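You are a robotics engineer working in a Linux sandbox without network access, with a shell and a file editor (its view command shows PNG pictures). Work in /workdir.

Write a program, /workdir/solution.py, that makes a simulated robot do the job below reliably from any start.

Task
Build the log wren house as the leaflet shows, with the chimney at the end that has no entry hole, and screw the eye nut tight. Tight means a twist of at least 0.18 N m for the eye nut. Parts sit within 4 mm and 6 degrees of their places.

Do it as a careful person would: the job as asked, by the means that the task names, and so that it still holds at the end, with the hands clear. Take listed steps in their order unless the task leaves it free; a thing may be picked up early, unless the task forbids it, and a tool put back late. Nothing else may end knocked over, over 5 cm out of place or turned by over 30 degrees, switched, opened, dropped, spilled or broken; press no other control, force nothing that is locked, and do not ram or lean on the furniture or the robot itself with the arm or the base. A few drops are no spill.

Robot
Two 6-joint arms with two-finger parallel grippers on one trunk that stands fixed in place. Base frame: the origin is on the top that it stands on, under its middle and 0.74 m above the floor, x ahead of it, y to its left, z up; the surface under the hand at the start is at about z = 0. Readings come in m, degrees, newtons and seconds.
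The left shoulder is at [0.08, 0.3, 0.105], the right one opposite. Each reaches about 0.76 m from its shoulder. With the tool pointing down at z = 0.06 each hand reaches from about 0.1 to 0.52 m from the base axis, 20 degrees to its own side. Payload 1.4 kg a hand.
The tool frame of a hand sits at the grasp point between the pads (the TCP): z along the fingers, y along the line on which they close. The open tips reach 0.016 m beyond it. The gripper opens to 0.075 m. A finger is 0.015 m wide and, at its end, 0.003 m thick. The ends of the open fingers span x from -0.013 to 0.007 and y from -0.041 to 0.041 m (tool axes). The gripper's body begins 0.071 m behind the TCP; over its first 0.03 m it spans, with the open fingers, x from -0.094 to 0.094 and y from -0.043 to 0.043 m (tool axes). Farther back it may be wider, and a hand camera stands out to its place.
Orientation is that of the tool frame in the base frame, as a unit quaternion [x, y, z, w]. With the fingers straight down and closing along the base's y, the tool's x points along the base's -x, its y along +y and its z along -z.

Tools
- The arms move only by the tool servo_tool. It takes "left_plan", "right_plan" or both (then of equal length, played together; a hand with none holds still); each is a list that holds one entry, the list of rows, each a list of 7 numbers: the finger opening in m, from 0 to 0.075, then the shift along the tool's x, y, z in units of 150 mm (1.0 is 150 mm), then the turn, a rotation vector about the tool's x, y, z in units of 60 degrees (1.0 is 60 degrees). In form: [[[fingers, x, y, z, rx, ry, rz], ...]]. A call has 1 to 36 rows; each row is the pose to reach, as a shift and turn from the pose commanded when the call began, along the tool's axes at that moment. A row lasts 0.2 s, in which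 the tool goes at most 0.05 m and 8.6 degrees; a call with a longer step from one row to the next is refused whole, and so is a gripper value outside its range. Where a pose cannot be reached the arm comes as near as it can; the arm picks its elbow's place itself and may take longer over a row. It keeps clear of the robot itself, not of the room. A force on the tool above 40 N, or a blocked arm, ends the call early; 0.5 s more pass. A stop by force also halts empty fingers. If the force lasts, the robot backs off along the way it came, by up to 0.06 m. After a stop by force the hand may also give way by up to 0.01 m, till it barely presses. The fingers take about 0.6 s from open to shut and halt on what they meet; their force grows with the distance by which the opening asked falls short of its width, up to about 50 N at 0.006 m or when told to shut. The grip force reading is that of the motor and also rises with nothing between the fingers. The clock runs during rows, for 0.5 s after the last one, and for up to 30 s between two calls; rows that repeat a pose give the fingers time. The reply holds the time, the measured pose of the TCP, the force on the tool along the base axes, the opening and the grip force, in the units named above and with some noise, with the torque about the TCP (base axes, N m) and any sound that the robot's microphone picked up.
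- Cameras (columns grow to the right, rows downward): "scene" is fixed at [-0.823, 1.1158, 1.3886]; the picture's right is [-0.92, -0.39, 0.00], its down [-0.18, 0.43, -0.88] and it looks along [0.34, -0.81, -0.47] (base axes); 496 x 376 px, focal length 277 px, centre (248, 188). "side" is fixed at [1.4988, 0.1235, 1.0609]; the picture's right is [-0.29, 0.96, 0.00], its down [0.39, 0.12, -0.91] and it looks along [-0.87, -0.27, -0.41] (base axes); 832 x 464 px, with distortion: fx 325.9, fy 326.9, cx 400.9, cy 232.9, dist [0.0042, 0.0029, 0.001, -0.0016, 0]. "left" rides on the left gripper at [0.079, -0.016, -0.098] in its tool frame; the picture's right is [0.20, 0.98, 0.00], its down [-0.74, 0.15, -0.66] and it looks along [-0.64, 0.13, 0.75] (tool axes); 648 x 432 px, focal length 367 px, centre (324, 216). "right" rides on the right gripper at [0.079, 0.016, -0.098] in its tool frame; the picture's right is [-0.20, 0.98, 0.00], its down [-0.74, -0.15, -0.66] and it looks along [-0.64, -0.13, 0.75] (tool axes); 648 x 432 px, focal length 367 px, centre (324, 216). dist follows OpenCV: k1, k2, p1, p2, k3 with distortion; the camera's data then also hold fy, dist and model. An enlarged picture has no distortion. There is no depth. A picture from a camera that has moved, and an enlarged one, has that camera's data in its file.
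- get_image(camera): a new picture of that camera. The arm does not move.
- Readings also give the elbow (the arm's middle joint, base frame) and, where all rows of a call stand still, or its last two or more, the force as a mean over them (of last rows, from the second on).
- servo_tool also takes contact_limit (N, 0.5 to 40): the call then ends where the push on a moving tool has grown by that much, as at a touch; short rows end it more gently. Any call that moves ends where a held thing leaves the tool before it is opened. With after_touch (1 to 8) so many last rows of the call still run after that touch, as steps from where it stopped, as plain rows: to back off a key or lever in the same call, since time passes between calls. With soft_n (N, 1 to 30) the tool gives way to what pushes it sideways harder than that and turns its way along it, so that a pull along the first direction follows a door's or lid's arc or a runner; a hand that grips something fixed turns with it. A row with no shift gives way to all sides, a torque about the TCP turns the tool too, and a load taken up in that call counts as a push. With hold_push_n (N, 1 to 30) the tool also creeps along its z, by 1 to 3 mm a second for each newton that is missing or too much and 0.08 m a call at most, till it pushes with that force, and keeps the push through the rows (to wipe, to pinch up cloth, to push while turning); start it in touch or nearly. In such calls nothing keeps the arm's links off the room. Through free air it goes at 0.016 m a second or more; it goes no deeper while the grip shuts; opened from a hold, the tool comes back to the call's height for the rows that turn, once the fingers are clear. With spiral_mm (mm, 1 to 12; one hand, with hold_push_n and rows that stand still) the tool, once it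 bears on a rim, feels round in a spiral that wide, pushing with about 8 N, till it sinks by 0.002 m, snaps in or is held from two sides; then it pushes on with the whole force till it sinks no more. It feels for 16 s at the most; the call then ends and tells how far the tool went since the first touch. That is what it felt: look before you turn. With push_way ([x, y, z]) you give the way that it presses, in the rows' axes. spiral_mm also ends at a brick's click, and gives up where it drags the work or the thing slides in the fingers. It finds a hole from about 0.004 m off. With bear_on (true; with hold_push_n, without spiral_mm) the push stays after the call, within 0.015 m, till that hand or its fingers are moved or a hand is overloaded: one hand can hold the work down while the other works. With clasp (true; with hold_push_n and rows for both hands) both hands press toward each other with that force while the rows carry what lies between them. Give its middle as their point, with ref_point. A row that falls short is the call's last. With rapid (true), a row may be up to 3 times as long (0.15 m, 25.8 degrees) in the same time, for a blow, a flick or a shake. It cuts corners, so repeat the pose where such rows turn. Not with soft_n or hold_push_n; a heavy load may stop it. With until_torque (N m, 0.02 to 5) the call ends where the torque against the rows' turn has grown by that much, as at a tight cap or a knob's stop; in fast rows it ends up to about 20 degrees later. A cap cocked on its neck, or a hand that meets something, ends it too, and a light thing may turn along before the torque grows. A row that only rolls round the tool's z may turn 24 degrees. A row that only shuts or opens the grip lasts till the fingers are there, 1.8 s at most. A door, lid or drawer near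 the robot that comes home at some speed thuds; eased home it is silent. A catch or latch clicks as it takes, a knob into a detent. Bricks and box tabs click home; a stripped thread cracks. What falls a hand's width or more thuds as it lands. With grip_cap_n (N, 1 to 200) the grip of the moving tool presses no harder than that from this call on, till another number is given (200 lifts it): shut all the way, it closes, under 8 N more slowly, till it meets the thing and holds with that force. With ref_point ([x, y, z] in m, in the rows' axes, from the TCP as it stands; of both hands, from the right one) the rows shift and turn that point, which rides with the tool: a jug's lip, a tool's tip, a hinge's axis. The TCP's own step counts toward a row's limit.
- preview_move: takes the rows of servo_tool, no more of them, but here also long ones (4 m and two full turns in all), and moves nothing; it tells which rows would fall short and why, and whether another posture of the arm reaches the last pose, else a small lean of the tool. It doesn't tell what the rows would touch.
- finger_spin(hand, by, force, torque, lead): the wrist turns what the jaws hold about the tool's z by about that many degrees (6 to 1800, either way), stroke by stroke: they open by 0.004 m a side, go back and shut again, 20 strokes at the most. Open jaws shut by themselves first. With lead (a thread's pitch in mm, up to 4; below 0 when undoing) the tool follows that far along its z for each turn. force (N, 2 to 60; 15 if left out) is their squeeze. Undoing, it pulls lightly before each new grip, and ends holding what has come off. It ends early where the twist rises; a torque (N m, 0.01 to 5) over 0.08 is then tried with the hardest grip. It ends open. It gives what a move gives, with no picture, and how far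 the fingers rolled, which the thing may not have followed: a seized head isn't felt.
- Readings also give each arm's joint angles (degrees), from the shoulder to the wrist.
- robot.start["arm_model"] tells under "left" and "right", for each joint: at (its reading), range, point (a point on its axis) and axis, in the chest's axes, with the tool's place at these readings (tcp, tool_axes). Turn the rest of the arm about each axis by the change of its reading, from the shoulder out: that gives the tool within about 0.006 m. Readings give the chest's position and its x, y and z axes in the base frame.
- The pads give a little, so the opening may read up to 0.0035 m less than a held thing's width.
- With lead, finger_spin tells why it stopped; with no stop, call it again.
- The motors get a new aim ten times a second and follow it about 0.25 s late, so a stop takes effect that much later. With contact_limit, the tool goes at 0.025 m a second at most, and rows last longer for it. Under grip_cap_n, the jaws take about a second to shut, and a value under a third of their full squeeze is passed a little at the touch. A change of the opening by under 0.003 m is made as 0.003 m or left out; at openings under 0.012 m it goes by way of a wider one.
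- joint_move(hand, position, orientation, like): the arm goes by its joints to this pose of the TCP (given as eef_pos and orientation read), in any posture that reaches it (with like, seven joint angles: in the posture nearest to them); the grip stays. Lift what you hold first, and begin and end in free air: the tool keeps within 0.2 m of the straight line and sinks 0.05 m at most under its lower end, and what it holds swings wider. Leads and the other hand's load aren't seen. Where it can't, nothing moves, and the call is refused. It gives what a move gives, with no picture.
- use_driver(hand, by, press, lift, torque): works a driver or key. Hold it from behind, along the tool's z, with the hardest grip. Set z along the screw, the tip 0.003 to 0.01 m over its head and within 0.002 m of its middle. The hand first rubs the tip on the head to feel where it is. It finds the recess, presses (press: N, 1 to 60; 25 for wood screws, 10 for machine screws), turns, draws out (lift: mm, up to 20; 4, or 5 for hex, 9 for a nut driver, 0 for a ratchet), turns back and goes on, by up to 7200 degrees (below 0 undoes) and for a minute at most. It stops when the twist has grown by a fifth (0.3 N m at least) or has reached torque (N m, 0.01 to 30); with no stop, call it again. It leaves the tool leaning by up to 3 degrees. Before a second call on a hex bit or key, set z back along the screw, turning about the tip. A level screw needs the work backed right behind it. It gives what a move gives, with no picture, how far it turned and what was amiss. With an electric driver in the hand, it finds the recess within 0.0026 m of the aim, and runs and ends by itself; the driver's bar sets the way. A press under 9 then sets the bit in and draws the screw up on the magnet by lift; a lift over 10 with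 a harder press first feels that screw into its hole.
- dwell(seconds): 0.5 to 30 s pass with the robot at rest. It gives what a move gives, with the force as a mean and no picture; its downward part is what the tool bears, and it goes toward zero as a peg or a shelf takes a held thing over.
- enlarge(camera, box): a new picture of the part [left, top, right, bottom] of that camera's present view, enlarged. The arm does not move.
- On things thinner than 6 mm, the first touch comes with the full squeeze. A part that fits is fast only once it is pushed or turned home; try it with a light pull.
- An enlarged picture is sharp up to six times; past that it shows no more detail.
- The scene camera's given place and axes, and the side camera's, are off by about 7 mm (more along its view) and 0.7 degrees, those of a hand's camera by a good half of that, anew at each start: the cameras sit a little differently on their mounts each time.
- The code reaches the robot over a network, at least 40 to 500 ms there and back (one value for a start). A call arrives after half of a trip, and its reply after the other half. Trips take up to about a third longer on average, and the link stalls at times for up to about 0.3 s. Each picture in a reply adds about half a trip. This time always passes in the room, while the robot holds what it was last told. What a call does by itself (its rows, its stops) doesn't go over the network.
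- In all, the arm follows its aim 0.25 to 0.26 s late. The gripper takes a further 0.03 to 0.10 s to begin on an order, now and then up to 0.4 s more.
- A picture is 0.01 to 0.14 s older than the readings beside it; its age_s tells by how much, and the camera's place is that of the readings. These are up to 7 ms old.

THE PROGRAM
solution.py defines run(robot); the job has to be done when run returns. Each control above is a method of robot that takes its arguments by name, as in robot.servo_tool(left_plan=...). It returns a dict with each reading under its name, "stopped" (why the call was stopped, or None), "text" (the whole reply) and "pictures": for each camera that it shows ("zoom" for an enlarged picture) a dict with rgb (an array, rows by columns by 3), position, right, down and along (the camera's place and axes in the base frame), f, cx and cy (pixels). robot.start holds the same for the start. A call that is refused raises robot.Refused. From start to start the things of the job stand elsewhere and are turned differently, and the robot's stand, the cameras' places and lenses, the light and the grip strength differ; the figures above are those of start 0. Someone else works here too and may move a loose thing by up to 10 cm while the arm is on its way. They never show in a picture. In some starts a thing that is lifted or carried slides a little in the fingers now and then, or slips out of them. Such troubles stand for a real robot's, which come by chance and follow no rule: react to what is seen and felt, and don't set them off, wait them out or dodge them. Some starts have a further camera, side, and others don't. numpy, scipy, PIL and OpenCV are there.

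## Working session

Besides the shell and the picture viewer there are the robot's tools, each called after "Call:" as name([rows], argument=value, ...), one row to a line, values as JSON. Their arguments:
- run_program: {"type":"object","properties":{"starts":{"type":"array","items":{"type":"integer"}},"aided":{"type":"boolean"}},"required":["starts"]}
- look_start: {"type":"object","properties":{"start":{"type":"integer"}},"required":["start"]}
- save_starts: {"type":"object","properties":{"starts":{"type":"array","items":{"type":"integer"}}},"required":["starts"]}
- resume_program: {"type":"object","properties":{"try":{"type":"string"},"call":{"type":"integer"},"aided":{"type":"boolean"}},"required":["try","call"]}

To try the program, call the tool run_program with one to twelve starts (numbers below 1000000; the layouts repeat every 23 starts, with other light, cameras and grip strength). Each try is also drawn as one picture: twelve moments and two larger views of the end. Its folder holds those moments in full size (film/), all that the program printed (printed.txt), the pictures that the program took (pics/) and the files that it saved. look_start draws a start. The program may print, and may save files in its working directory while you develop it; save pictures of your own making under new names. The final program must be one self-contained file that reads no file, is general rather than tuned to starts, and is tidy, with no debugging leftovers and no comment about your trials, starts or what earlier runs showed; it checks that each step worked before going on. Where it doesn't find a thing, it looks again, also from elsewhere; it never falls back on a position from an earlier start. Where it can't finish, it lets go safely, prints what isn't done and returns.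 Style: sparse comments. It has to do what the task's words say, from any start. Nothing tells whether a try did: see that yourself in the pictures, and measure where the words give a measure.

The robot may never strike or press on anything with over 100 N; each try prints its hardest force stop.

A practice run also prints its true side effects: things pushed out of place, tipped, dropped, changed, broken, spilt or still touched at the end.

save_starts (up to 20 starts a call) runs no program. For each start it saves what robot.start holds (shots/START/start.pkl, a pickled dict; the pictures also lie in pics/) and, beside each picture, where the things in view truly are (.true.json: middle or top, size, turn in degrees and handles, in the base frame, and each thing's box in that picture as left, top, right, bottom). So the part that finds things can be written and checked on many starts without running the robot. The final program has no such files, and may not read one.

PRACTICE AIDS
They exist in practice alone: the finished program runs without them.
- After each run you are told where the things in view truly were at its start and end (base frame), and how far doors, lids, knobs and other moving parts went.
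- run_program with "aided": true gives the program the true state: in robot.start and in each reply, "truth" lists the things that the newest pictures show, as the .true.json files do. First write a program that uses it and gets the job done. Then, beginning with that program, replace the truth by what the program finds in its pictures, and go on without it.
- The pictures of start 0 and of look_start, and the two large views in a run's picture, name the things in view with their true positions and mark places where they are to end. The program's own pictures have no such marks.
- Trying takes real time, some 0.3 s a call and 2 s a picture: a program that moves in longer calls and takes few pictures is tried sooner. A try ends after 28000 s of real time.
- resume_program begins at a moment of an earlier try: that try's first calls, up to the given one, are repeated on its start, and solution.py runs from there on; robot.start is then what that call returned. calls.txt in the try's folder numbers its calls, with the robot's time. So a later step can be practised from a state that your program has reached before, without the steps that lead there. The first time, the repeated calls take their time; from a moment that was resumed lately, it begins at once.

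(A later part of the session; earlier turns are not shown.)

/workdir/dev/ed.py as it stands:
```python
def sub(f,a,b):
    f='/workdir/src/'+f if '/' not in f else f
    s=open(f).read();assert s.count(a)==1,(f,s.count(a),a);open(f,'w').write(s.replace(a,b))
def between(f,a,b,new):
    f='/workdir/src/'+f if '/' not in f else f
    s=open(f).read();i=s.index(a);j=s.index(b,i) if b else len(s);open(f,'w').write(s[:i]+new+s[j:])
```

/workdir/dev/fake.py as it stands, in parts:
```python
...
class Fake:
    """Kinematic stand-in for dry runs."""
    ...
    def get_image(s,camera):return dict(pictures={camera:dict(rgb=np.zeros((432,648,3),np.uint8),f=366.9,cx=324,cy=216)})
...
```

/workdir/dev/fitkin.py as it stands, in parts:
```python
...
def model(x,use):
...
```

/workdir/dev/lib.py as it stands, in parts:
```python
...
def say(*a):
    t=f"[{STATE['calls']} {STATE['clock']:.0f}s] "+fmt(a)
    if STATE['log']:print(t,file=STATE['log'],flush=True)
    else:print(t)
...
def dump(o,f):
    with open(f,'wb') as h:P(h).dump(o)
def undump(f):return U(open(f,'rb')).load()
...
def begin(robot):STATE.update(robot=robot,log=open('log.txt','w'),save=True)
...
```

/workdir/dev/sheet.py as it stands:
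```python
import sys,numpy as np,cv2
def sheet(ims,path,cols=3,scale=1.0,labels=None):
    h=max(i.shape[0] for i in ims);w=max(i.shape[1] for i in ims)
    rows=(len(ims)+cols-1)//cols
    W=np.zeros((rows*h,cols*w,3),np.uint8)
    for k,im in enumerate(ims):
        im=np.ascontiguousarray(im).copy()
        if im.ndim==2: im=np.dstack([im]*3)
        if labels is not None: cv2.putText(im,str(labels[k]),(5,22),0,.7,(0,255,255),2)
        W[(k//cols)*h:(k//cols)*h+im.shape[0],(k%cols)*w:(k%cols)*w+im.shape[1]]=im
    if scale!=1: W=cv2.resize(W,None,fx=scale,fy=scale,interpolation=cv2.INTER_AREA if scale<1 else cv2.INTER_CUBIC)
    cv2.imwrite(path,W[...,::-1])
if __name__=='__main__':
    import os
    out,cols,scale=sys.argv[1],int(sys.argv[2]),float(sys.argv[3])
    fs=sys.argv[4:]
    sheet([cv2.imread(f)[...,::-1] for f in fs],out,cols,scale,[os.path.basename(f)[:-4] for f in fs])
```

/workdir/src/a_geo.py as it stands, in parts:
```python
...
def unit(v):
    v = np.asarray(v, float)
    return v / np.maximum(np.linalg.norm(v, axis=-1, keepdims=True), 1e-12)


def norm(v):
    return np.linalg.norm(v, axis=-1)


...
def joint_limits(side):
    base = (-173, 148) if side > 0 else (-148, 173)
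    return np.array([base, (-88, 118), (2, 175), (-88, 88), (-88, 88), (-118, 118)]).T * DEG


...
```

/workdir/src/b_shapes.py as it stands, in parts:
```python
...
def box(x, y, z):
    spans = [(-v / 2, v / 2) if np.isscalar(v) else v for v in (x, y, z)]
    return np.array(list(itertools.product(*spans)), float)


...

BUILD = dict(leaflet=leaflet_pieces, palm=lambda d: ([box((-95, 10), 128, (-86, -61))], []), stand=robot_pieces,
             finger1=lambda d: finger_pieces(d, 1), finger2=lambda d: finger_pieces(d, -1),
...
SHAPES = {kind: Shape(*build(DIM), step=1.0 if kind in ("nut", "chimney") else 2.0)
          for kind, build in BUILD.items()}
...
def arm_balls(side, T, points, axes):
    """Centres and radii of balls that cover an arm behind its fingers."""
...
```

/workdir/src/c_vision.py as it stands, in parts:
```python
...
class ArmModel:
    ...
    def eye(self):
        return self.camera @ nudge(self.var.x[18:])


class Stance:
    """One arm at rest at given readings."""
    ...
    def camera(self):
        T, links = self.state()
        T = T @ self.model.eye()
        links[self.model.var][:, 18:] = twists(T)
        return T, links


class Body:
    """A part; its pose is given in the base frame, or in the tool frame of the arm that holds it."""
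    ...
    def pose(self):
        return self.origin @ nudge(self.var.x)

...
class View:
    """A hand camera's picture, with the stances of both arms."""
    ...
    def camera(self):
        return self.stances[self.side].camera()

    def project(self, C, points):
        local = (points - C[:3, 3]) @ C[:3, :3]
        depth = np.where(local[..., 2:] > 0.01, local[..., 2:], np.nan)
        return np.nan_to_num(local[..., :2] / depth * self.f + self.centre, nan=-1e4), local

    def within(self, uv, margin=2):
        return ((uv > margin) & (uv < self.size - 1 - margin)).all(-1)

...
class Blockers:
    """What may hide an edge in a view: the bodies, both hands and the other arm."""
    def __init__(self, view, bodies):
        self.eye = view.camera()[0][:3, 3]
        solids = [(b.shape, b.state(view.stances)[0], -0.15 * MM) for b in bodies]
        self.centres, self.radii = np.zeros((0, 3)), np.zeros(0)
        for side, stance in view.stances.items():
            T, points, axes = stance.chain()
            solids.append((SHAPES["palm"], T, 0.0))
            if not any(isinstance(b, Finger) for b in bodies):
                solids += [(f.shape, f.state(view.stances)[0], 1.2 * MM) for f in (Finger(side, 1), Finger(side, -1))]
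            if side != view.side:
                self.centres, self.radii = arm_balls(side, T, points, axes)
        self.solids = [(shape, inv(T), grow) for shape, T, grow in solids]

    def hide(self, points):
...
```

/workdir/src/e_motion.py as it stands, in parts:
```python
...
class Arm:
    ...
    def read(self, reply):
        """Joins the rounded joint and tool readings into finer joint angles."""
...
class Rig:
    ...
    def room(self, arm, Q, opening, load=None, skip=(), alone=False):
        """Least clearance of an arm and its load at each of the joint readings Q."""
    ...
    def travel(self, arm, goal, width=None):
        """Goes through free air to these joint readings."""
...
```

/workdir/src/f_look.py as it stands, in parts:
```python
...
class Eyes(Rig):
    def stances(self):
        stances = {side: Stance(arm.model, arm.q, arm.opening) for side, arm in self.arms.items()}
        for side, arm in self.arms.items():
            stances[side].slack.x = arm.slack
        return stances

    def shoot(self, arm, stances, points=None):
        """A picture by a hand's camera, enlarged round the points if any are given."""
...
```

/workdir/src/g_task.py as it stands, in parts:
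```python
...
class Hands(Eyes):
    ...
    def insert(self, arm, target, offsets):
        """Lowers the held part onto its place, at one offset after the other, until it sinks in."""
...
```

View /workdir/v/a.png

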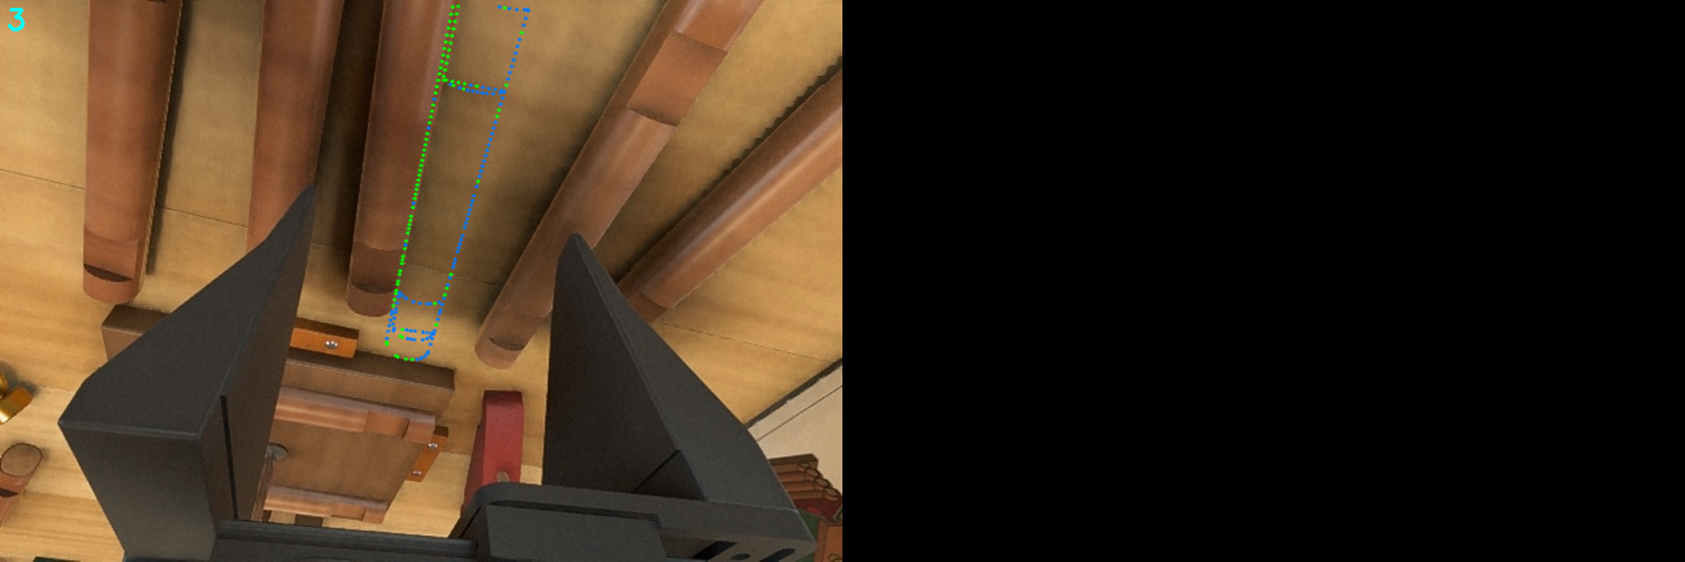

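```bash
cd /workdir; python - <<'E'
import sys;sys.path.insert(0,'dev')
from ed import *
sub('b_shapes.py','''BUILD = dict(leaflet=leaflet_pieces,''','''def unseen_pieces(d):
    """Where things may stand before the table has been looked at."""
    return [box((0, 750), 940, (0, 60)), box((260, 360), 100, (0, 185)), box((570, 800), 600, (0, 270))], []


BUILD = dict(leaflet=leaflet_pieces, unseen=unseen_pieces,''')
sub('c_vision.py','''        self.centres, self.radii = np.zeros((0, 3)), np.zeros(0)
''','''        balls = [(0.06, 0.3 * side, z, 0.05) for side in (1, -1) for z in (0.04, 0.11)]
''')
sub('c_vision.py','''            if side != view.side:
                self.centres, self.radii = arm_balls(side, T, points, axes)
''','''            balls += list(np.column_stack(arm_balls(side, T, points, axes))[-4 if side == view.side else 0:])
        self.centres, self.radii = np.array(balls)[:, :3], np.array(balls)[:, 3]
        solids.append((SHAPES["stand"], np.eye(4), 0.0))
''')
E
cd dev; cat > genviews2.py <<'E'
from lib import *
from fake import Fake
job=Hands(Fake());arm=job.arms[1];job.fixtures.append(Body('unseen',np.eye(4)))
rng=np.random.default_rng(1)
lo,hi=joint_limits(1);Q=rng.uniform([-80*DEG,-60*DEG,40*DEG,0,-70*DEG,-112*DEG],[50*DEG,40*DEG,135*DEG,84*DEG,70*DEG,112*DEG],(60000,6))
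C=arm.pose(Q)@arm.model.eye();k=(C[:,2,3]>.22)&(C[:,2,3]<.42)&(C[:,2,2]<-.6)&(C[:,1,3]>0.03);Q=Q[k][:5000]
Q=Q[np.concatenate([job.room(arm,Q[i:i+300],OPEN) for i in range(0,len(Q),300)])>.04];print(len(Q))
G=np.array([(x,y,.01) for x in np.arange(0,.72,.025) for y in np.arange(-.14,.46,.025)])
G=G[~((G[:,0]>.62)&(G[:,1]<.22))&(norm(G[:,:2])>.07)&~((G[:,0]<.12)&(G[:,1]>.2))]
wt=np.where(G[:,1]<0,.3,1)
Bz=np.array([(x,y,.01) for x in np.linspace(.19,.43,7) for y in np.linspace(-.12,.12,7)])
def qual(q,G):
    st=job.stances();st[1]=Stance(arm.model,q,OPEN);v=View(None,1,st);C=v.camera()[0]
    ok=v.within(v.project(C,G)[0],25)&~Blockers(v,[]).hide(G);d=C[:3,3]-G
    return ok*np.clip((unit(d)[:,2]-.45)/.35,0,1)*np.clip((.62-norm(d))/.2,0,1)
S=np.array([qual(q,np.r_[G,Bz]) for q in Q]);Sb=S[:,len(G):].mean(1);S=S[:,:len(G)];print(np.sort(Sb)[-10:])
s0=qual(arm.q,G)
def val(tot):return ((1-np.exp(-tot*1.2))*wt).sum(-1)
pick=[]
for it in range(4):
    for j in range(7):
        rest=[p for i,p in enumerate(pick) if i!=j]
        sc=val(s0+S[rest].sum(0)+S)+(120*Sb if j<2 else 0)
        if j<2 and len(pick)>1-j:sc=sc+25*np.minimum(np.abs(Q[:,5]-Q[pick[1-j],5]),1.6)
        if j<len(pick):pick[j]=sc.argmax()
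        else:pick.append(sc.argmax())
    print(val(s0+S[pick].sum(0))/wt.sum())
for p in pick:
    C=arm.pose(Q[p])@arm.model.eye();print((Q[p]/DEG).round().astype(int).tolist(),C[:3,3],C[:3,3]-C[:3,2]*C[2,3]/C[2,2],Sb[p].round(2))
tot=s0+S[pick].sum(0)
for x in np.unique(G[:,0])[::-1]:print(''.join((str(min(9,int(tot[i[0]]*2))) if len(i:=np.flatnonzero((G[:,0]==x)&(G[:,1]==y))) else ' ') for y in np.unique(G[:,1])[::-1]))
E
python genviews2.py
```

```text
482
[0.71 0.71 0.71 0.72 0.75 0.77 0.79 0.81 0.86 0.9 ]
0.8735377750364098
0.8713321374895348
0.8713321374895348
0.8713321374895348
[-8, -17, 117, 53, -48, -105] [0.29 0.14 0.36] [0.34 0.07 0.  ] 0.9
[-64, -18, 106, 81, 25, 80] [0.25 0.22 0.33] [ 0.24  0.05 -0.  ] 0.75
[33, 16, 76, 73, -48, -95] [0.45 0.39 0.39] [0.49 0.35 0.  ] 0.13
[25, -18, 103, 79, -22, -101] [0.34 0.28 0.36] [0.29 0.37 0.  ] 0.06
[11, -9, 106, 84, -4, -55] [0.25 0.22 0.26] [0.29 0.41 0.  ] 0.0
[-5, 14, 75, 68, 26, 101] [0.44 0.41 0.35] [0.57 0.29 0.  ] 0.0
[-20, -12, 101, 80, -46, -75] [0.2  0.1  0.39] [0.27 0.05 0.  ] 0.81
3333331110               
3444444221               
3344444443               
2222444444               
3224444444332221111011000
3345555555333322111121110
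5555655555333421111222110
5568665554334221112232210
7668877554355221033233220
7766997764553311223323321
7778777777875555444334331
8788877646855777444334431
4768896666555777644434431
5799666666133777666333442
5795666464337777666533442
3334666463377777666433333
3334444453599776666643333
3334444455599866666653333
3334444255776664446655333
2334442455544664466655533
2224424454442464666655543
1334222444442224666555543
1331222244442044466555441
1311222044443446665555311
           34444665533311
           44444553311000
           222222    1000
           11111      000
           00011      000
```

```bash
cd /workdir/dev; sed -i 's/\[-80\*DEG,-60\*DEG,40\*DEG,0,/[-95*DEG,-60*DEG,40*DEG,30*DEG,/; s/(60000,6)/(300000,6)/; s/\[:5000\]/[:16000]/; s/wt=np.where(G\[:,1\]<0,.3,1)/wt=np.where(G[:,1]<0,.2,1)*np.where(G[:,0]<.16,3,1)*np.where(G[:,0]>.5,1.5,1)/; s/range(7):/range(7):/' genviews2.py; time python genviews2.py
```

```text
2160
[0.79 0.79 0.8  0.8  0.82 0.83 0.85 0.86 0.86 0.88]
0.871157660983435
0.8654577156352181
0.8654577156352181
0.8654577156352181
[-23, 11, 79, 75, -36, -101] [0.35 0.03 0.37] [0.35 0.05 0.  ] 0.88
[-61, -29, 117, 53, 18, 112] [0.29 0.17 0.34] [ 0.25 -0.08  0.  ] 0.77
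[22, -18, 103, 81, -22, -101] [0.33 0.26 0.36] [0.28 0.36 0.  ] 0.08
[-7, -24, 102, 79, -6, -77] [0.22 0.15 0.33] [0.4  0.39 0.  ] 0.0
[-13, -30, 123, 64, -43, -102] [0.22 0.13 0.35] [0.26 0.1  0.  ] 0.79
[26, 13, 86, 42, -49, -109] [0.48 0.36 0.39] [0.62 0.34 0.  ] 0.0
[-20, -13, 98, 83, -28, -80] [0.21 0.09 0.36] [0.3  0.16 0.  ] 0.55
0112222222               
1222222222               
1122222222               
2222233333               
2222233333222122332111111
2333333333222232133332111
3345334424333343344333111
2446631223334444335433221
3246643333355444444444221
3444555365555755433544332
4445555577765554553356330
4455555797777524665777331
2233556799896422688877331
2335566778864466488885331
1553345586898888888886331
3333445666898888888866331
2333445666899888888866331
2222236666888868688866331
2222244466888884468666531
2224444224688866488666531
2234442244666668688665531
1334422244446464686665531
1333222246644534686655531
1131222244455535555555510
           55355555555410
           43555533333300
           344442    1100
           22444      100
           22222      100
real	0m11.462s
user	0m11.004s
sys	0m0.302s
```

```bash
cd /workdir; cat > solution.py <<'E'
import sys;sys.path.insert(0,'/workdir/dev')
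from lib import *
OUTLOOKS = np.array([(-23, 11, 79, 75, -36, -101), (-20, -13, 98, 83, -28, -80), (-13, -30, 123, 64, -43, -102),
                     (-61, -29, 117, 53, 18, 112), (-5, 14, 75, 68, 26, 101), (26, 13, 86, 42, -49, -109),
                     (-7, -24, 102, 79, -6, -77), (22, -18, 103, 81, -22, -101)]) * DEG
def run(robot):
    begin(robot);job=Hands(robot);job.fixtures.append(Body('unseen',np.eye(4)));V=[]
    try:
        for side,arm in job.arms.items():
            V.append(View(robot.start['pictures'][arm.name],side,job.stances()))
        for side,arm in job.arms.items():
            for q in OUTLOOKS:
                job.travel(arm,q*(side,1,1,1,side,side),OPEN);V.append(job.shoot(arm,job.stances()))
    except Exception:say(traceback.format_exc())
    dump((job,V),'survey.pkl')
E
cd /tmp; python - <<'E'
import sys;sys.path.insert(0,'/workdir/dev')
from fake import Fake
import runpy
f=Fake();f.start['pictures']={n:f.get_image(n)['pictures'][n] for n in('left','right')}
runpy.run_path('/workdir/solution.py')['run'](f);print(open('log.txt').read()[-600:],f.t)
E
```

```text
 78.00000000000001
```

Call:
run_program(starts=[0,2,4,7,10,13])

```text
start 0: the program ran to its end; ended at 76 s after 38 calls; force stops 0; side effects: none; picture: runs/017_start0/film.png
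truly, at the start (base frame, m): notched log middle [0.189, 0.142, 0.011], turned -93.0 degrees; notched log middle [0.239, 0.179, 0.011], turned -84.0 degrees; notched log middle [0.314, 0.175, 0.011], turned -80.0 degrees; notched log middle [0.379, 0.177, 0.011], turned -89.0 degrees; notched log middle [0.04, -0.159, 0.011], turned 167.0 degrees; notched log middle [0.425, 0.161, 0.011], turned -89.0 degrees; notched log middle [0.561, 0.18, 0.011], turned -112.0 degrees; notched log middle [0.287, -0.218, 0.011], turned -91.0 degrees; notched log middle [0.481, -0.257, 0.011], turned -84.0 degrees; notched log middle [0.33, -0.219, 0.011], turned -91.0 degrees; notched log middle [0.381, -0.23, 0.011], turned -87.0 degrees; notched log middle [0.43, -0.223, 0.011], turned -90.0 degrees; entry gable middle [0.476, 0.365, 0.035], turned 8.0 degrees; plain gable middle [0.523, -0.056, 0.035], turned 87.0 degrees; roof board middle [0.282, 0.341, 0.011], turned -90.0 degrees; roof board middle [0.274, -0.387, 0.011], turned -85.0 degrees
truly, at the end (base frame, m): notched log middle [0.189, 0.142, 0.011], turned -93.0 degrees; notched log middle [0.239, 0.179, 0.011], turned -84.0 degrees; notched log middle [0.314, 0.175, 0.011], turned -80.0 degrees; notched log middle [0.379, 0.177, 0.011], turned -89.0 degrees; notched log middle [0.04, -0.159, 0.011], turned 167.0 degrees; notched log middle [0.425, 0.161, 0.011], turned -89.0 degrees; notched log middle [0.561, 0.18, 0.011], turned -112.0 degrees; notched log middle [0.287, -0.218, 0.011], turned -91.0 degrees; notched log middle [0.481, -0.257, 0.011], turned -84.0 degrees; notched log middle [0.33, -0.219, 0.011], turned -91.0 degrees; notched log middle [0.381, -0.23, 0.011], turned -87.0 degrees; notched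 log middle [0.43, -0.223, 0.011], turned -90.0 degrees; entry gable middle [0.476, 0.365, 0.035], turned 8.0 degrees; plain gable middle [0.523, -0.056, 0.035], turned 87.0 degrees; roof board middle [0.282, 0.341, 0.011], turned -90.0 degrees; roof board middle [0.274, -0.387, 0.011], turned -85.0 degrees

start 2: the program ran to its end; ended at 75 s after 38 calls; force stops 0; side effects: none; picture: runs/017_start2/film.png
truly, at the start (base frame, m): notched log middle [0.163, 0.134, 0.011], turned 90.0 degrees; notched log middle [0.207, 0.133, 0.011], turned -86.0 degrees; notched log middle [0.28, 0.175, 0.011], turned -109.0 degrees; notched log middle [0.353, 0.168, 0.011], turned -89.0 degrees; notched log middle [0.099, -0.14, 0.011], turned -20.0 degrees; notched log middle [0.419, 0.16, 0.011], turned -96.0 degrees; notched log middle [0.516, 0.02, 0.011], turned 96.0 degrees; notched log middle [0.207, -0.283, 0.011], turned 81.0 degrees; notched log middle [0.494, -0.161, 0.011], turned -101.0 degrees; notched log middle [0.308, -0.215, 0.011], turned -90.0 degrees; notched log middle [0.374, -0.207, 0.011], turned -94.0 degrees; notched log middle [0.421, -0.223, 0.011], turned -88.0 degrees; entry gable middle [0.528, 0.283, 0.035], turned 64.0 degrees; plain gable middle [0.588, 0.103, 0.035], turned 78.0 degrees; roof board middle [0.373, 0.326, 0.011], turned -90.0 degrees; roof board middle [0.385, -0.387, 0.011], turned -86.0 degrees
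truly, at the end (base frame, m): notched log middle [0.163, 0.134, 0.011], turned 90.0 degrees; notched log middle [0.207, 0.133, 0.011], turned -86.0 degrees; notched log middle [0.28, 0.175, 0.011], turned -109.0 degrees; notched log middle [0.353, 0.168, 0.011], turned -89.0 degrees; notched log middle [0.099, -0.14, 0.011], turned -20.0 degrees; notched log middle [0.419, 0.16, 0.011], turned -96.0 degrees; notched log middle [0.516, 0.02, 0.011], turned 96.0 degrees; notched log middle [0.207, -0.283, 0.011], turned 81.0 degrees; notched log middle [0.494, -0.161, 0.011], turned -101.0 degrees; notched log middle [0.308, -0.215, 0.011], turned -90.0 degrees; notched log middle [0.374, -0.207, 0.011], turned -94.0 degrees; notched log middle [0.421, -0.223, 0.011], turned -88.0 degrees; entry gable middle [0.528, 0.283, 0.035], turned 64.0 degrees; plain gable middle [0.588, 0.103, 0.035], turned 78.0 degrees; roof board middle [0.373, 0.326, 0.011], turned -90.0 degrees; roof board middle [0.385, -0.387, 0.011], turned -86.0 degrees

start 4: the program ran to its end; ended at 78 s after 38 calls; force stops 0; side effects: none; picture: runs/017_start4/film.png
truly, at the start (base frame, m): notched log middle [0.107, 0.134, 0.011], turned -110.0 degrees; notched log middle [0.259, 0.187, 0.011], turned -73.0 degrees; notched log middle [0.33, 0.18, 0.011], turned -84.0 degrees; notched log middle [0.386, 0.176, 0.011], turned -94.0 degrees; notched log middle [0.148, -0.169, 0.011], turned -74.0 degrees; notched log middle [0.441, 0.192, 0.011], turned -94.0 degrees; notched log middle [0.528, 0.234, 0.011], turned -89.0 degrees; notched log middle [0.245, -0.234, 0.011], turned -64.0 degrees; notched log middle [0.505, -0.22, 0.011], turned 96.0 degrees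; notched log middle [0.32, -0.226, 0.011], turned -93.0 degrees; notched log middle [0.37, -0.23, 0.011], turned -96.0 degrees; notched log middle [0.438, -0.217, 0.011], turned -94.0 degrees; entry gable middle [0.611, 0.298, 0.035], turned -78.0 degrees; plain gable middle [0.505, -0.005, 0.035], turned -77.0 degrees; roof board middle [0.22, 0.341, 0.011], turned 89.0 degrees; roof board middle [0.301, -0.387, 0.011], turned -85.0 degrees
truly, at the end (base frame, m): notched log middle [0.107, 0.134, 0.011], turned -110.0 degrees; notched log middle [0.259, 0.187, 0.011], turned -73.0 degrees; notched log middle [0.33, 0.18, 0.011], turned -84.0 degrees; notched log middle [0.386, 0.176, 0.011], turned -94.0 degrees; notched log middle [0.148, -0.169, 0.011], turned -74.0 degrees; notched log middle [0.441, 0.192, 0.011], turned -94.0 degrees; notched log middle [0.528, 0.234, 0.011], turned -89.0 degrees; notched log middle [0.245, -0.234, 0.011], turned -64.0 degrees; notched log middle [0.505, -0.22, 0.011], turned 96.0 degrees; notched log middle [0.32, -0.226, 0.011], turned -93.0 degrees; notched log middle [0.37, -0.23, 0.011], turned -96.0 degrees; notched log middle [0.438, -0.217, 0.011], turned -94.0 degrees; entry gable middle [0.611, 0.298, 0.035], turned -78.0 degrees; plain gable middle [0.505, -0.005, 0.035], turned -77.0 degrees; roof board middle [0.22, 0.341, 0.011], turned 89.0 degrees; roof board middle [0.301, -0.387, 0.011], turned -85.0 degrees

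start 7: the program ran to its end; ended at 76 s after 38 calls; force stops 0; side effects: none; picture: runs/017_start7/film.png
truly, at the start (base frame, m): notched log middle [0.18, 0.14, 0.011], turned -118.0 degrees; notched log middle [0.278, 0.17, 0.011], turned -100.0 degrees; notched log middle [0.33, 0.17, 0.011], turned -89.0 degrees; notched log middle [0.386, 0.192, 0.011], turned -87.0 degrees; notched log middle [0.115, -0.142, 0.011], turned 156.0 degrees; notched log middle [0.431, 0.16, 0.011], turned -92.0 degrees; notched log middle [0.499, 0.088, 0.011], turned -84.0 degrees; notched log middle [0.248, -0.257, 0.011], turned -91.0 degrees; notched log middle [0.472, -0.19, 0.011], turned -89.0 degrees; notched log middle [0.296, -0.22, 0.011], turned -91.0 degrees; notched log middle [0.385, -0.217, 0.011], turned -90.0 degrees; notched log middle [0.43, -0.223, 0.011], turned -90.0 degrees; entry gable middle [0.449, 0.323, 0.035], turned -4.0 degrees; plain gable middle [0.636, -0.263, 0.035], turned 176.0 degrees; roof board middle [0.239, 0.338, 0.011], turned 79.0 degrees; roof board middle [0.368, -0.386, 0.011], turned 88.0 degrees
truly, at the end (base frame, m): notched log middle [0.18, 0.14, 0.011], turned -118.0 degrees; notched log middle [0.278, 0.17, 0.011], turned -100.0 degrees; notched log middle [0.33, 0.17, 0.011], turned -89.0 degrees; notched log middle [0.386, 0.192, 0.011], turned -87.0 degrees; notched log middle [0.115, -0.142, 0.011], turned 156.0 degrees; notched log middle [0.431, 0.16, 0.011], turned -92.0 degrees; notched log middle [0.499, 0.088, 0.011], turned -84.0 degrees; notched log middle [0.248, -0.257, 0.011], turned -91.0 degrees; notched log middle [0.472, -0.19, 0.011], turned -89.0 degrees;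 notched log middle [0.296, -0.22, 0.011], turned -91.0 degrees; notched log middle [0.385, -0.217, 0.011], turned -90.0 degrees; notched log middle [0.43, -0.223, 0.011], turned -90.0 degrees; entry gable middle [0.449, 0.323, 0.035], turned -4.0 degrees; plain gable middle [0.636, -0.263, 0.035], turned 176.0 degrees; roof board middle [0.239, 0.338, 0.011], turned 79.0 degrees; roof board middle [0.368, -0.386, 0.011], turned 88.0 degrees

start 10: the program ran to its end; ended at 87 s after 38 calls; force stops 0; side effects: none; picture: runs/017_start10/film.png
truly, at the start (base frame, m): notched log middle [0.131, 0.151, 0.011], turned -86.0 degrees; notched log middle [0.204, 0.159, 0.011], turned -75.0 degrees; notched log middle [0.311, 0.166, 0.011], turned -67.0 degrees; notched log middle [0.38, 0.169, 0.011], turned -90.0 degrees; notched log middle [0.167, -0.234, 0.011], turned -106.0 degrees; notched log middle [0.428, 0.21, 0.011], turned -85.0 degrees; notched log middle [0.483, 0.176, 0.011], turned -85.0 degrees; notched log middle [0.273, -0.21, 0.011], turned -95.0 degrees; notched log middle [0.541, -0.242, 0.011], turned 86.0 degrees; notched log middle [0.33, -0.207, 0.011], turned -91.0 degrees; notched log middle [0.372, -0.221, 0.011], turned -89.0 degrees; notched log middle [0.447, -0.234, 0.011], turned -108.0 degrees; entry gable middle [0.61, 0.254, 0.035], turned 169.0 degrees; plain gable middle [0.496, -0.053, 0.035], turned -84.0 degrees; roof board middle [0.269, 0.34, 0.011], turned -93.0 degrees; roof board middle [0.268, -0.391, 0.011], turned -88.0 degrees
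truly, at the end (base frame, m): notched log middle [0.131, 0.151, 0.011], turned -86.0 degrees; notched log middle [0.204, 0.159, 0.011], turned -75.0 degrees; notched log middle [0.311, 0.166, 0.011], turned -67.0 degrees; notched log middle [0.38, 0.169, 0.011], turned -90.0 degrees; notched log middle [0.167, -0.234, 0.011], turned -106.0 degrees; notched log middle [0.428, 0.21, 0.011], turned -85.0 degrees; notched log middle [0.483, 0.176, 0.011], turned -85.0 degrees; notched log middle [0.273, -0.21, 0.011], turned -95.0 degrees; notched log middle [0.541, -0.242, 0.011], turned 86.0 degrees; notched log middle [0.33, -0.207, 0.011], turned -91.0 degrees; notched log middle [0.372, -0.221, 0.011], turned -89.0 degrees; notched log middle [0.447, -0.234, 0.011], turned -108.0 degrees; entry gable middle [0.61, 0.254, 0.035], turned 169.0 degrees; plain gable middle [0.496, -0.053, 0.035], turned -84.0 degrees; roof board middle [0.269, 0.34, 0.011], turned -93.0 degrees; roof board middle [0.268, -0.391, 0.011], turned -88.0 degrees

start 13: the program ran to its end; ended at 76 s after 38 calls; force stops 0; side effects: none; picture: runs/017_start13/film.png
truly, at the start (base frame, m): notched log middle [0.174, 0.175, 0.011], turned -102.0 degrees; notched log middle [0.283, 0.212, 0.011], turned -93.0 degrees; notched log middle [0.334, 0.206, 0.011], turned -95.0 degrees; notched log middle [0.38, 0.219, 0.011], turned -90.0 degrees; notched log middle [0.106, -0.106, 0.011], turned 111.0 degrees; notched log middle [0.433, 0.249, 0.011], turned 93.0 degrees; notched log middle [0.513, 0.198, 0.011], turned -94.0 degrees; notched log middle [0.213, -0.106, 0.011], turned -83.0 degrees; notched log middle [0.49, -0.205, 0.011], turned -94.0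 degrees; notched log middle [0.329, -0.162, 0.011], turned -87.0 degrees; notched log middle [0.382, -0.197, 0.011], turned -95.0 degrees; notched log middle [0.439, -0.182, 0.011], turned -84.0 degrees; entry gable middle [0.632, 0.353, 0.035], turned -41.0 degrees; plain gable middle [0.547, 0.008, 0.035], turned 83.0 degrees; roof board middle [0.239, 0.371, 0.011], turned -89.0 degrees; roof board middle [0.254, -0.337, 0.011], turned -93.0 degrees
truly, at the end (base frame, m): notched log middle [0.174, 0.175, 0.011], turned -102.0 degrees; notched log middle [0.283, 0.212, 0.011], turned -93.0 degrees; notched log middle [0.334, 0.206, 0.011], turned -95.0 degrees; notched log middle [0.38, 0.219, 0.011], turned -90.0 degrees; notched log middle [0.106, -0.106, 0.011], turned 111.0 degrees; notched log middle [0.433, 0.249, 0.011], turned 93.0 degrees; notched log middle [0.513, 0.198, 0.011], turned -94.0 degrees; notched log middle [0.213, -0.106, 0.011], turned -83.0 degrees; notched log middle [0.49, -0.205, 0.011], turned -94.0 degrees; notched log middle [0.329, -0.162, 0.011], turned -87.0 degrees; notched log middle [0.382, -0.197, 0.011], turned -95.0 degrees; notched log middle [0.439, -0.182, 0.011], turned -84.0 degrees; entry gable middle [0.632, 0.353, 0.035], turned -41.0 degrees; plain gable middle [0.547, 0.008, 0.035], turned 83.0 degrees; roof board middle [0.239, 0.371, 0.011], turned -89.0 degrees; roof board middle [0.254, -0.337, 0.011], turned -93.0 degrees
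```

```bash
cd /workdir/dev; cat ../runs/017*/log.txt | head; cat sheet.py; python - <<'E'
from lib import *
ims=[];lab=[]
for s in(0,2,4,7,10,13):
    job,V=undump(f'/workdir/runs/017_start{s}/survey.pkl')
    for i in (2,5,15):ims.append(V[i].rgb);lab.append(f'{s}/{i}')
sheet(ims,'/workdir/v/a.png',3,.75,lab)
job,V=undump(f'/workdir/runs/017_start0/survey.pkl')
sheet([v.rgb for v in V],'/workdir/v/b.png',4,.7,[str(i) for i in range(18)])
E
```

```text
import sys,numpy as np,cv2
def sheet(ims,path,cols=3,scale=1.0,labels=None):
    h=max(i.shape[0] for i in ims);w=max(i.shape[1] for i in ims)
    rows=(len(ims)+cols-1)//cols
    W=np.zeros((rows*h,cols*w,3),np.uint8)
    for k,im in enumerate(ims):
        im=np.ascontiguousarray(im).copy()
        if im.ndim==2: im=np.dstack([im]*3)
        if labels is not None: cv2.putText(im,str(labels[k]),(5,22),0,.7,(0,255,255),2)
        W[(k//cols)*h:(k//cols)*h+im.shape[0],(k%cols)*w:(k%cols)*w+im.shape[1]]=im
    if scale!=1: W=cv2.resize(W,None,fx=scale,fy=scale,interpolation=cv2.INTER_AREA if scale<1 else cv2.INTER_CUBIC)
    cv2.imwrite(path,W[...,::-1])
if __name__=='__main__':
    import os
    out,cols,scale=sys.argv[1],int(sys.argv[2]),float(sys.argv[3])
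    fs=sys.argv[4:]
    sheet([cv2.imread(f)[...,::-1] for f in fs],out,cols,scale,[os.path.basename(f)[:-4] for f in fs])
```

View /workdir/v/a.png

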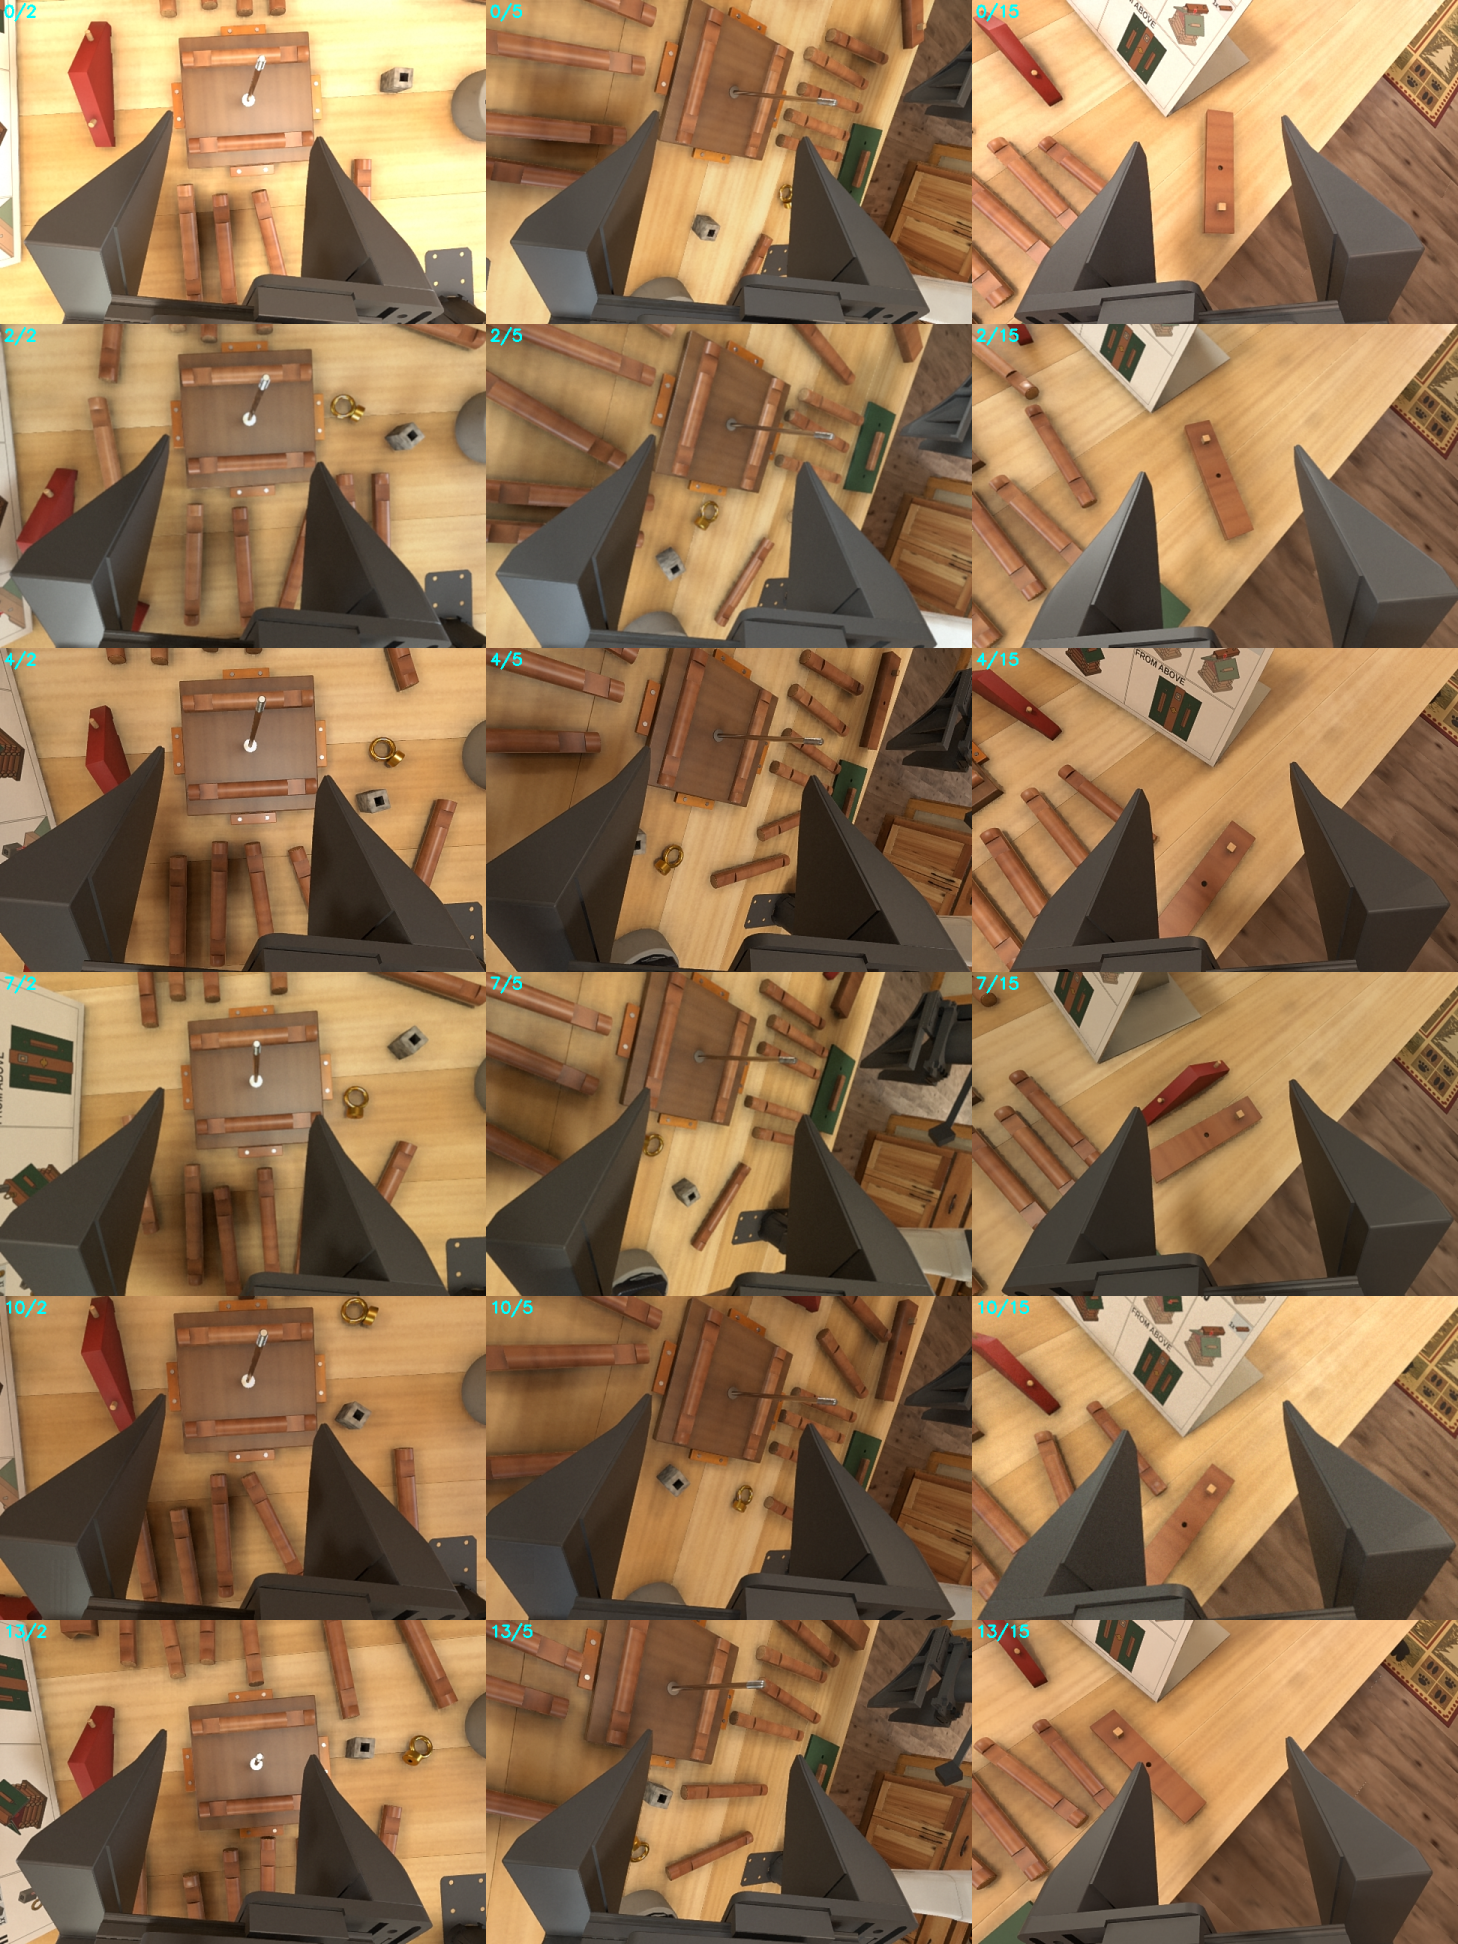

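View /workdir/v/b.png

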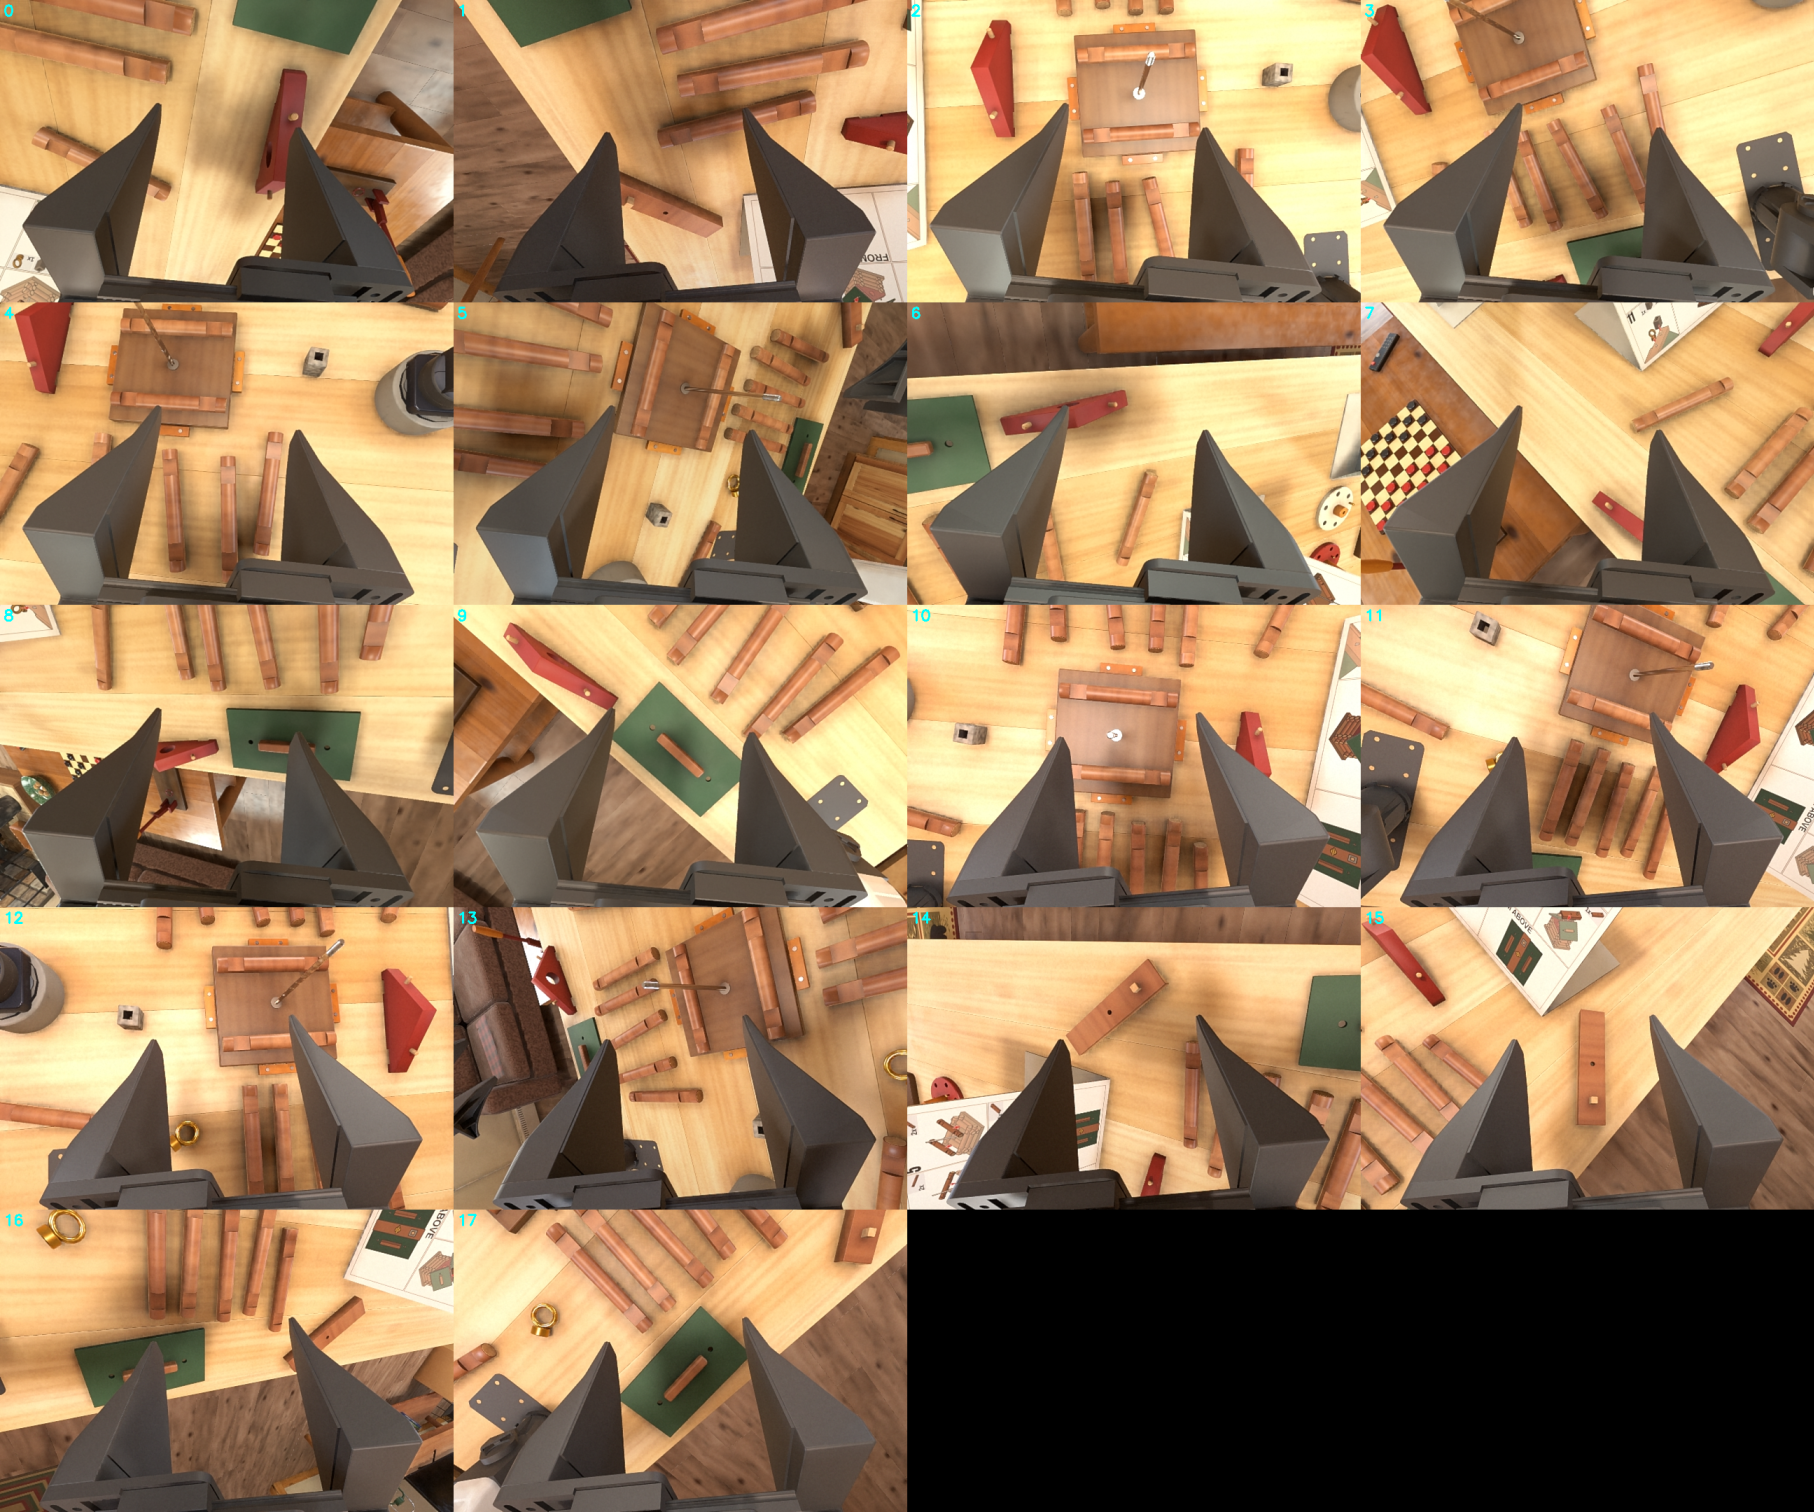

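```bash
cd /workdir; cat > src/d_detect.py <<'E'
# ---------------------------------------------------------------- finding parts by colour and outline

TABLE = np.array([(-0.03, -0.48), (0.75, 0.48)])


def ramp(x, low, high):
    return np.clip((x - low) / (high - low), 0, 1)


def chroma(rgb):
    """Redness, yellowness and brightness as logarithms."""
    return np.log(cv2.GaussianBlur(rgb.astype(np.float32), (0, 0), 0.9) + 3) @ np.array(
        [[1, 0, 0.3], [-1, 1, 0.5], [0, -1, 0.2]], np.float32)


def ground(view, pixels, height=0.0):
    """Where the sight lines of pixels meet a level plane."""
    C = view.camera()[0]
    rays = np.insert((pixels - view.centre) / view.f, 2, 1, axis=-1) @ C[:3, :3].T
    return C[:3, 3] + rays * ((C[2, 3] - height) / np.maximum(-rays[..., 2], 0.05))[..., None]


def uncovered(view, bodies, stride=4):
    """The pixels in which only the table and unknown things should show."""
    size = view.size // stride
    points = ground(view, (np.mgrid[:size[0], :size[1]].T.reshape(-1, 2) + 0.5) * stride - 0.5)
    free = ((points[:, :2] > TABLE[0]) & (points[:, :2] < TABLE[1])).all(1)
    free[free] = ~Blockers(view, bodies).hide(points[free])
    free = cv2.resize(free.reshape(size[::-1]).astype(np.float32), tuple(view.size.tolist()))
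    return cv2.erode(free, np.ones((5, 5))) > 0.7


def table_colour(views):
    samples = np.concatenate([chroma(v.rgb)[uncovered(v, []) & (v.rgb[..., 0] < 245) & (v.rgb[..., 0] > 90)][::7] for v in views])
    hue = samples[:, 0] - 0.55 * samples[:, 1]
    counts, bins = np.histogram(hue[samples[:, 1] > np.percentile(samples[:, 1], 20)], 100, (-0.5, 0.5))
    mode = bins[np.convolve(counts, np.hanning(9), "same").argmax()]
    return np.median(samples[np.abs(hue - mode) < 0.04], axis=0)
E
cd dev; cat > t25.py <<'E'
from lib import *
ims=[];lab=[]
for s,I in((0,(2,13)),(2,(2,)),(4,(2,)),(10,(5,)),(7,(15,))):
    job,V=undump(f'/workdir/runs/017_start{s}/survey.pkl')
    t=time.time();ref={k:table_colour([v for v in V if v.side==k]) for k in(1,-1)};print(s,ref,time.time()-t)
    for i in I:
        c=chroma(V[i].rgb)-ref[V[i].side];u,w=c[...,0],c[...,1];h=u-.55*w
        j=lambda x,a,b:cv2.applyColorMap((ramp(x,a,b)*255).astype(np.uint8),cv2.COLORMAP_TURBO)[...,::-1]
        ims+=[(V[i].rgb*(.5+.5*uncovered(V[i],[])[...,None])).astype(np.uint8),j(h,-.3,.3),j(w,-.5,.5)];lab+=[f'{s}/{i}','h','w']
sheet(ims,'/workdir/v/a.png',3,.75,lab)
E
python t25.py
```

```text
0 {1: array([0.25, 0.43, 5.14], dtype=float32), -1: array([0.29, 0.41, 5.08], dtype=float32)} 0.8620889186859131
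2 {1: array([0.2 , 0.38, 5.09], dtype=float32), -1: array([0.25, 0.41, 5.1 ], dtype=float32)} 0.7924702167510986
4 {1: array([0.25, 0.41, 5.03], dtype=float32), -1: array([0.28, 0.44, 5.03], dtype=float32)} 0.7939913272857666
10 {1: array([0.29, 0.46, 4.97], dtype=float32), -1: array([0.26, 0.46, 5.06], dtype=float32)} 0.784909725189209
7 {1: array([0.21, 0.43, 5.06], dtype=float32), -1: array([0.24, 0.44, 5.06], dtype=float32)} 0.7999613285064697
```

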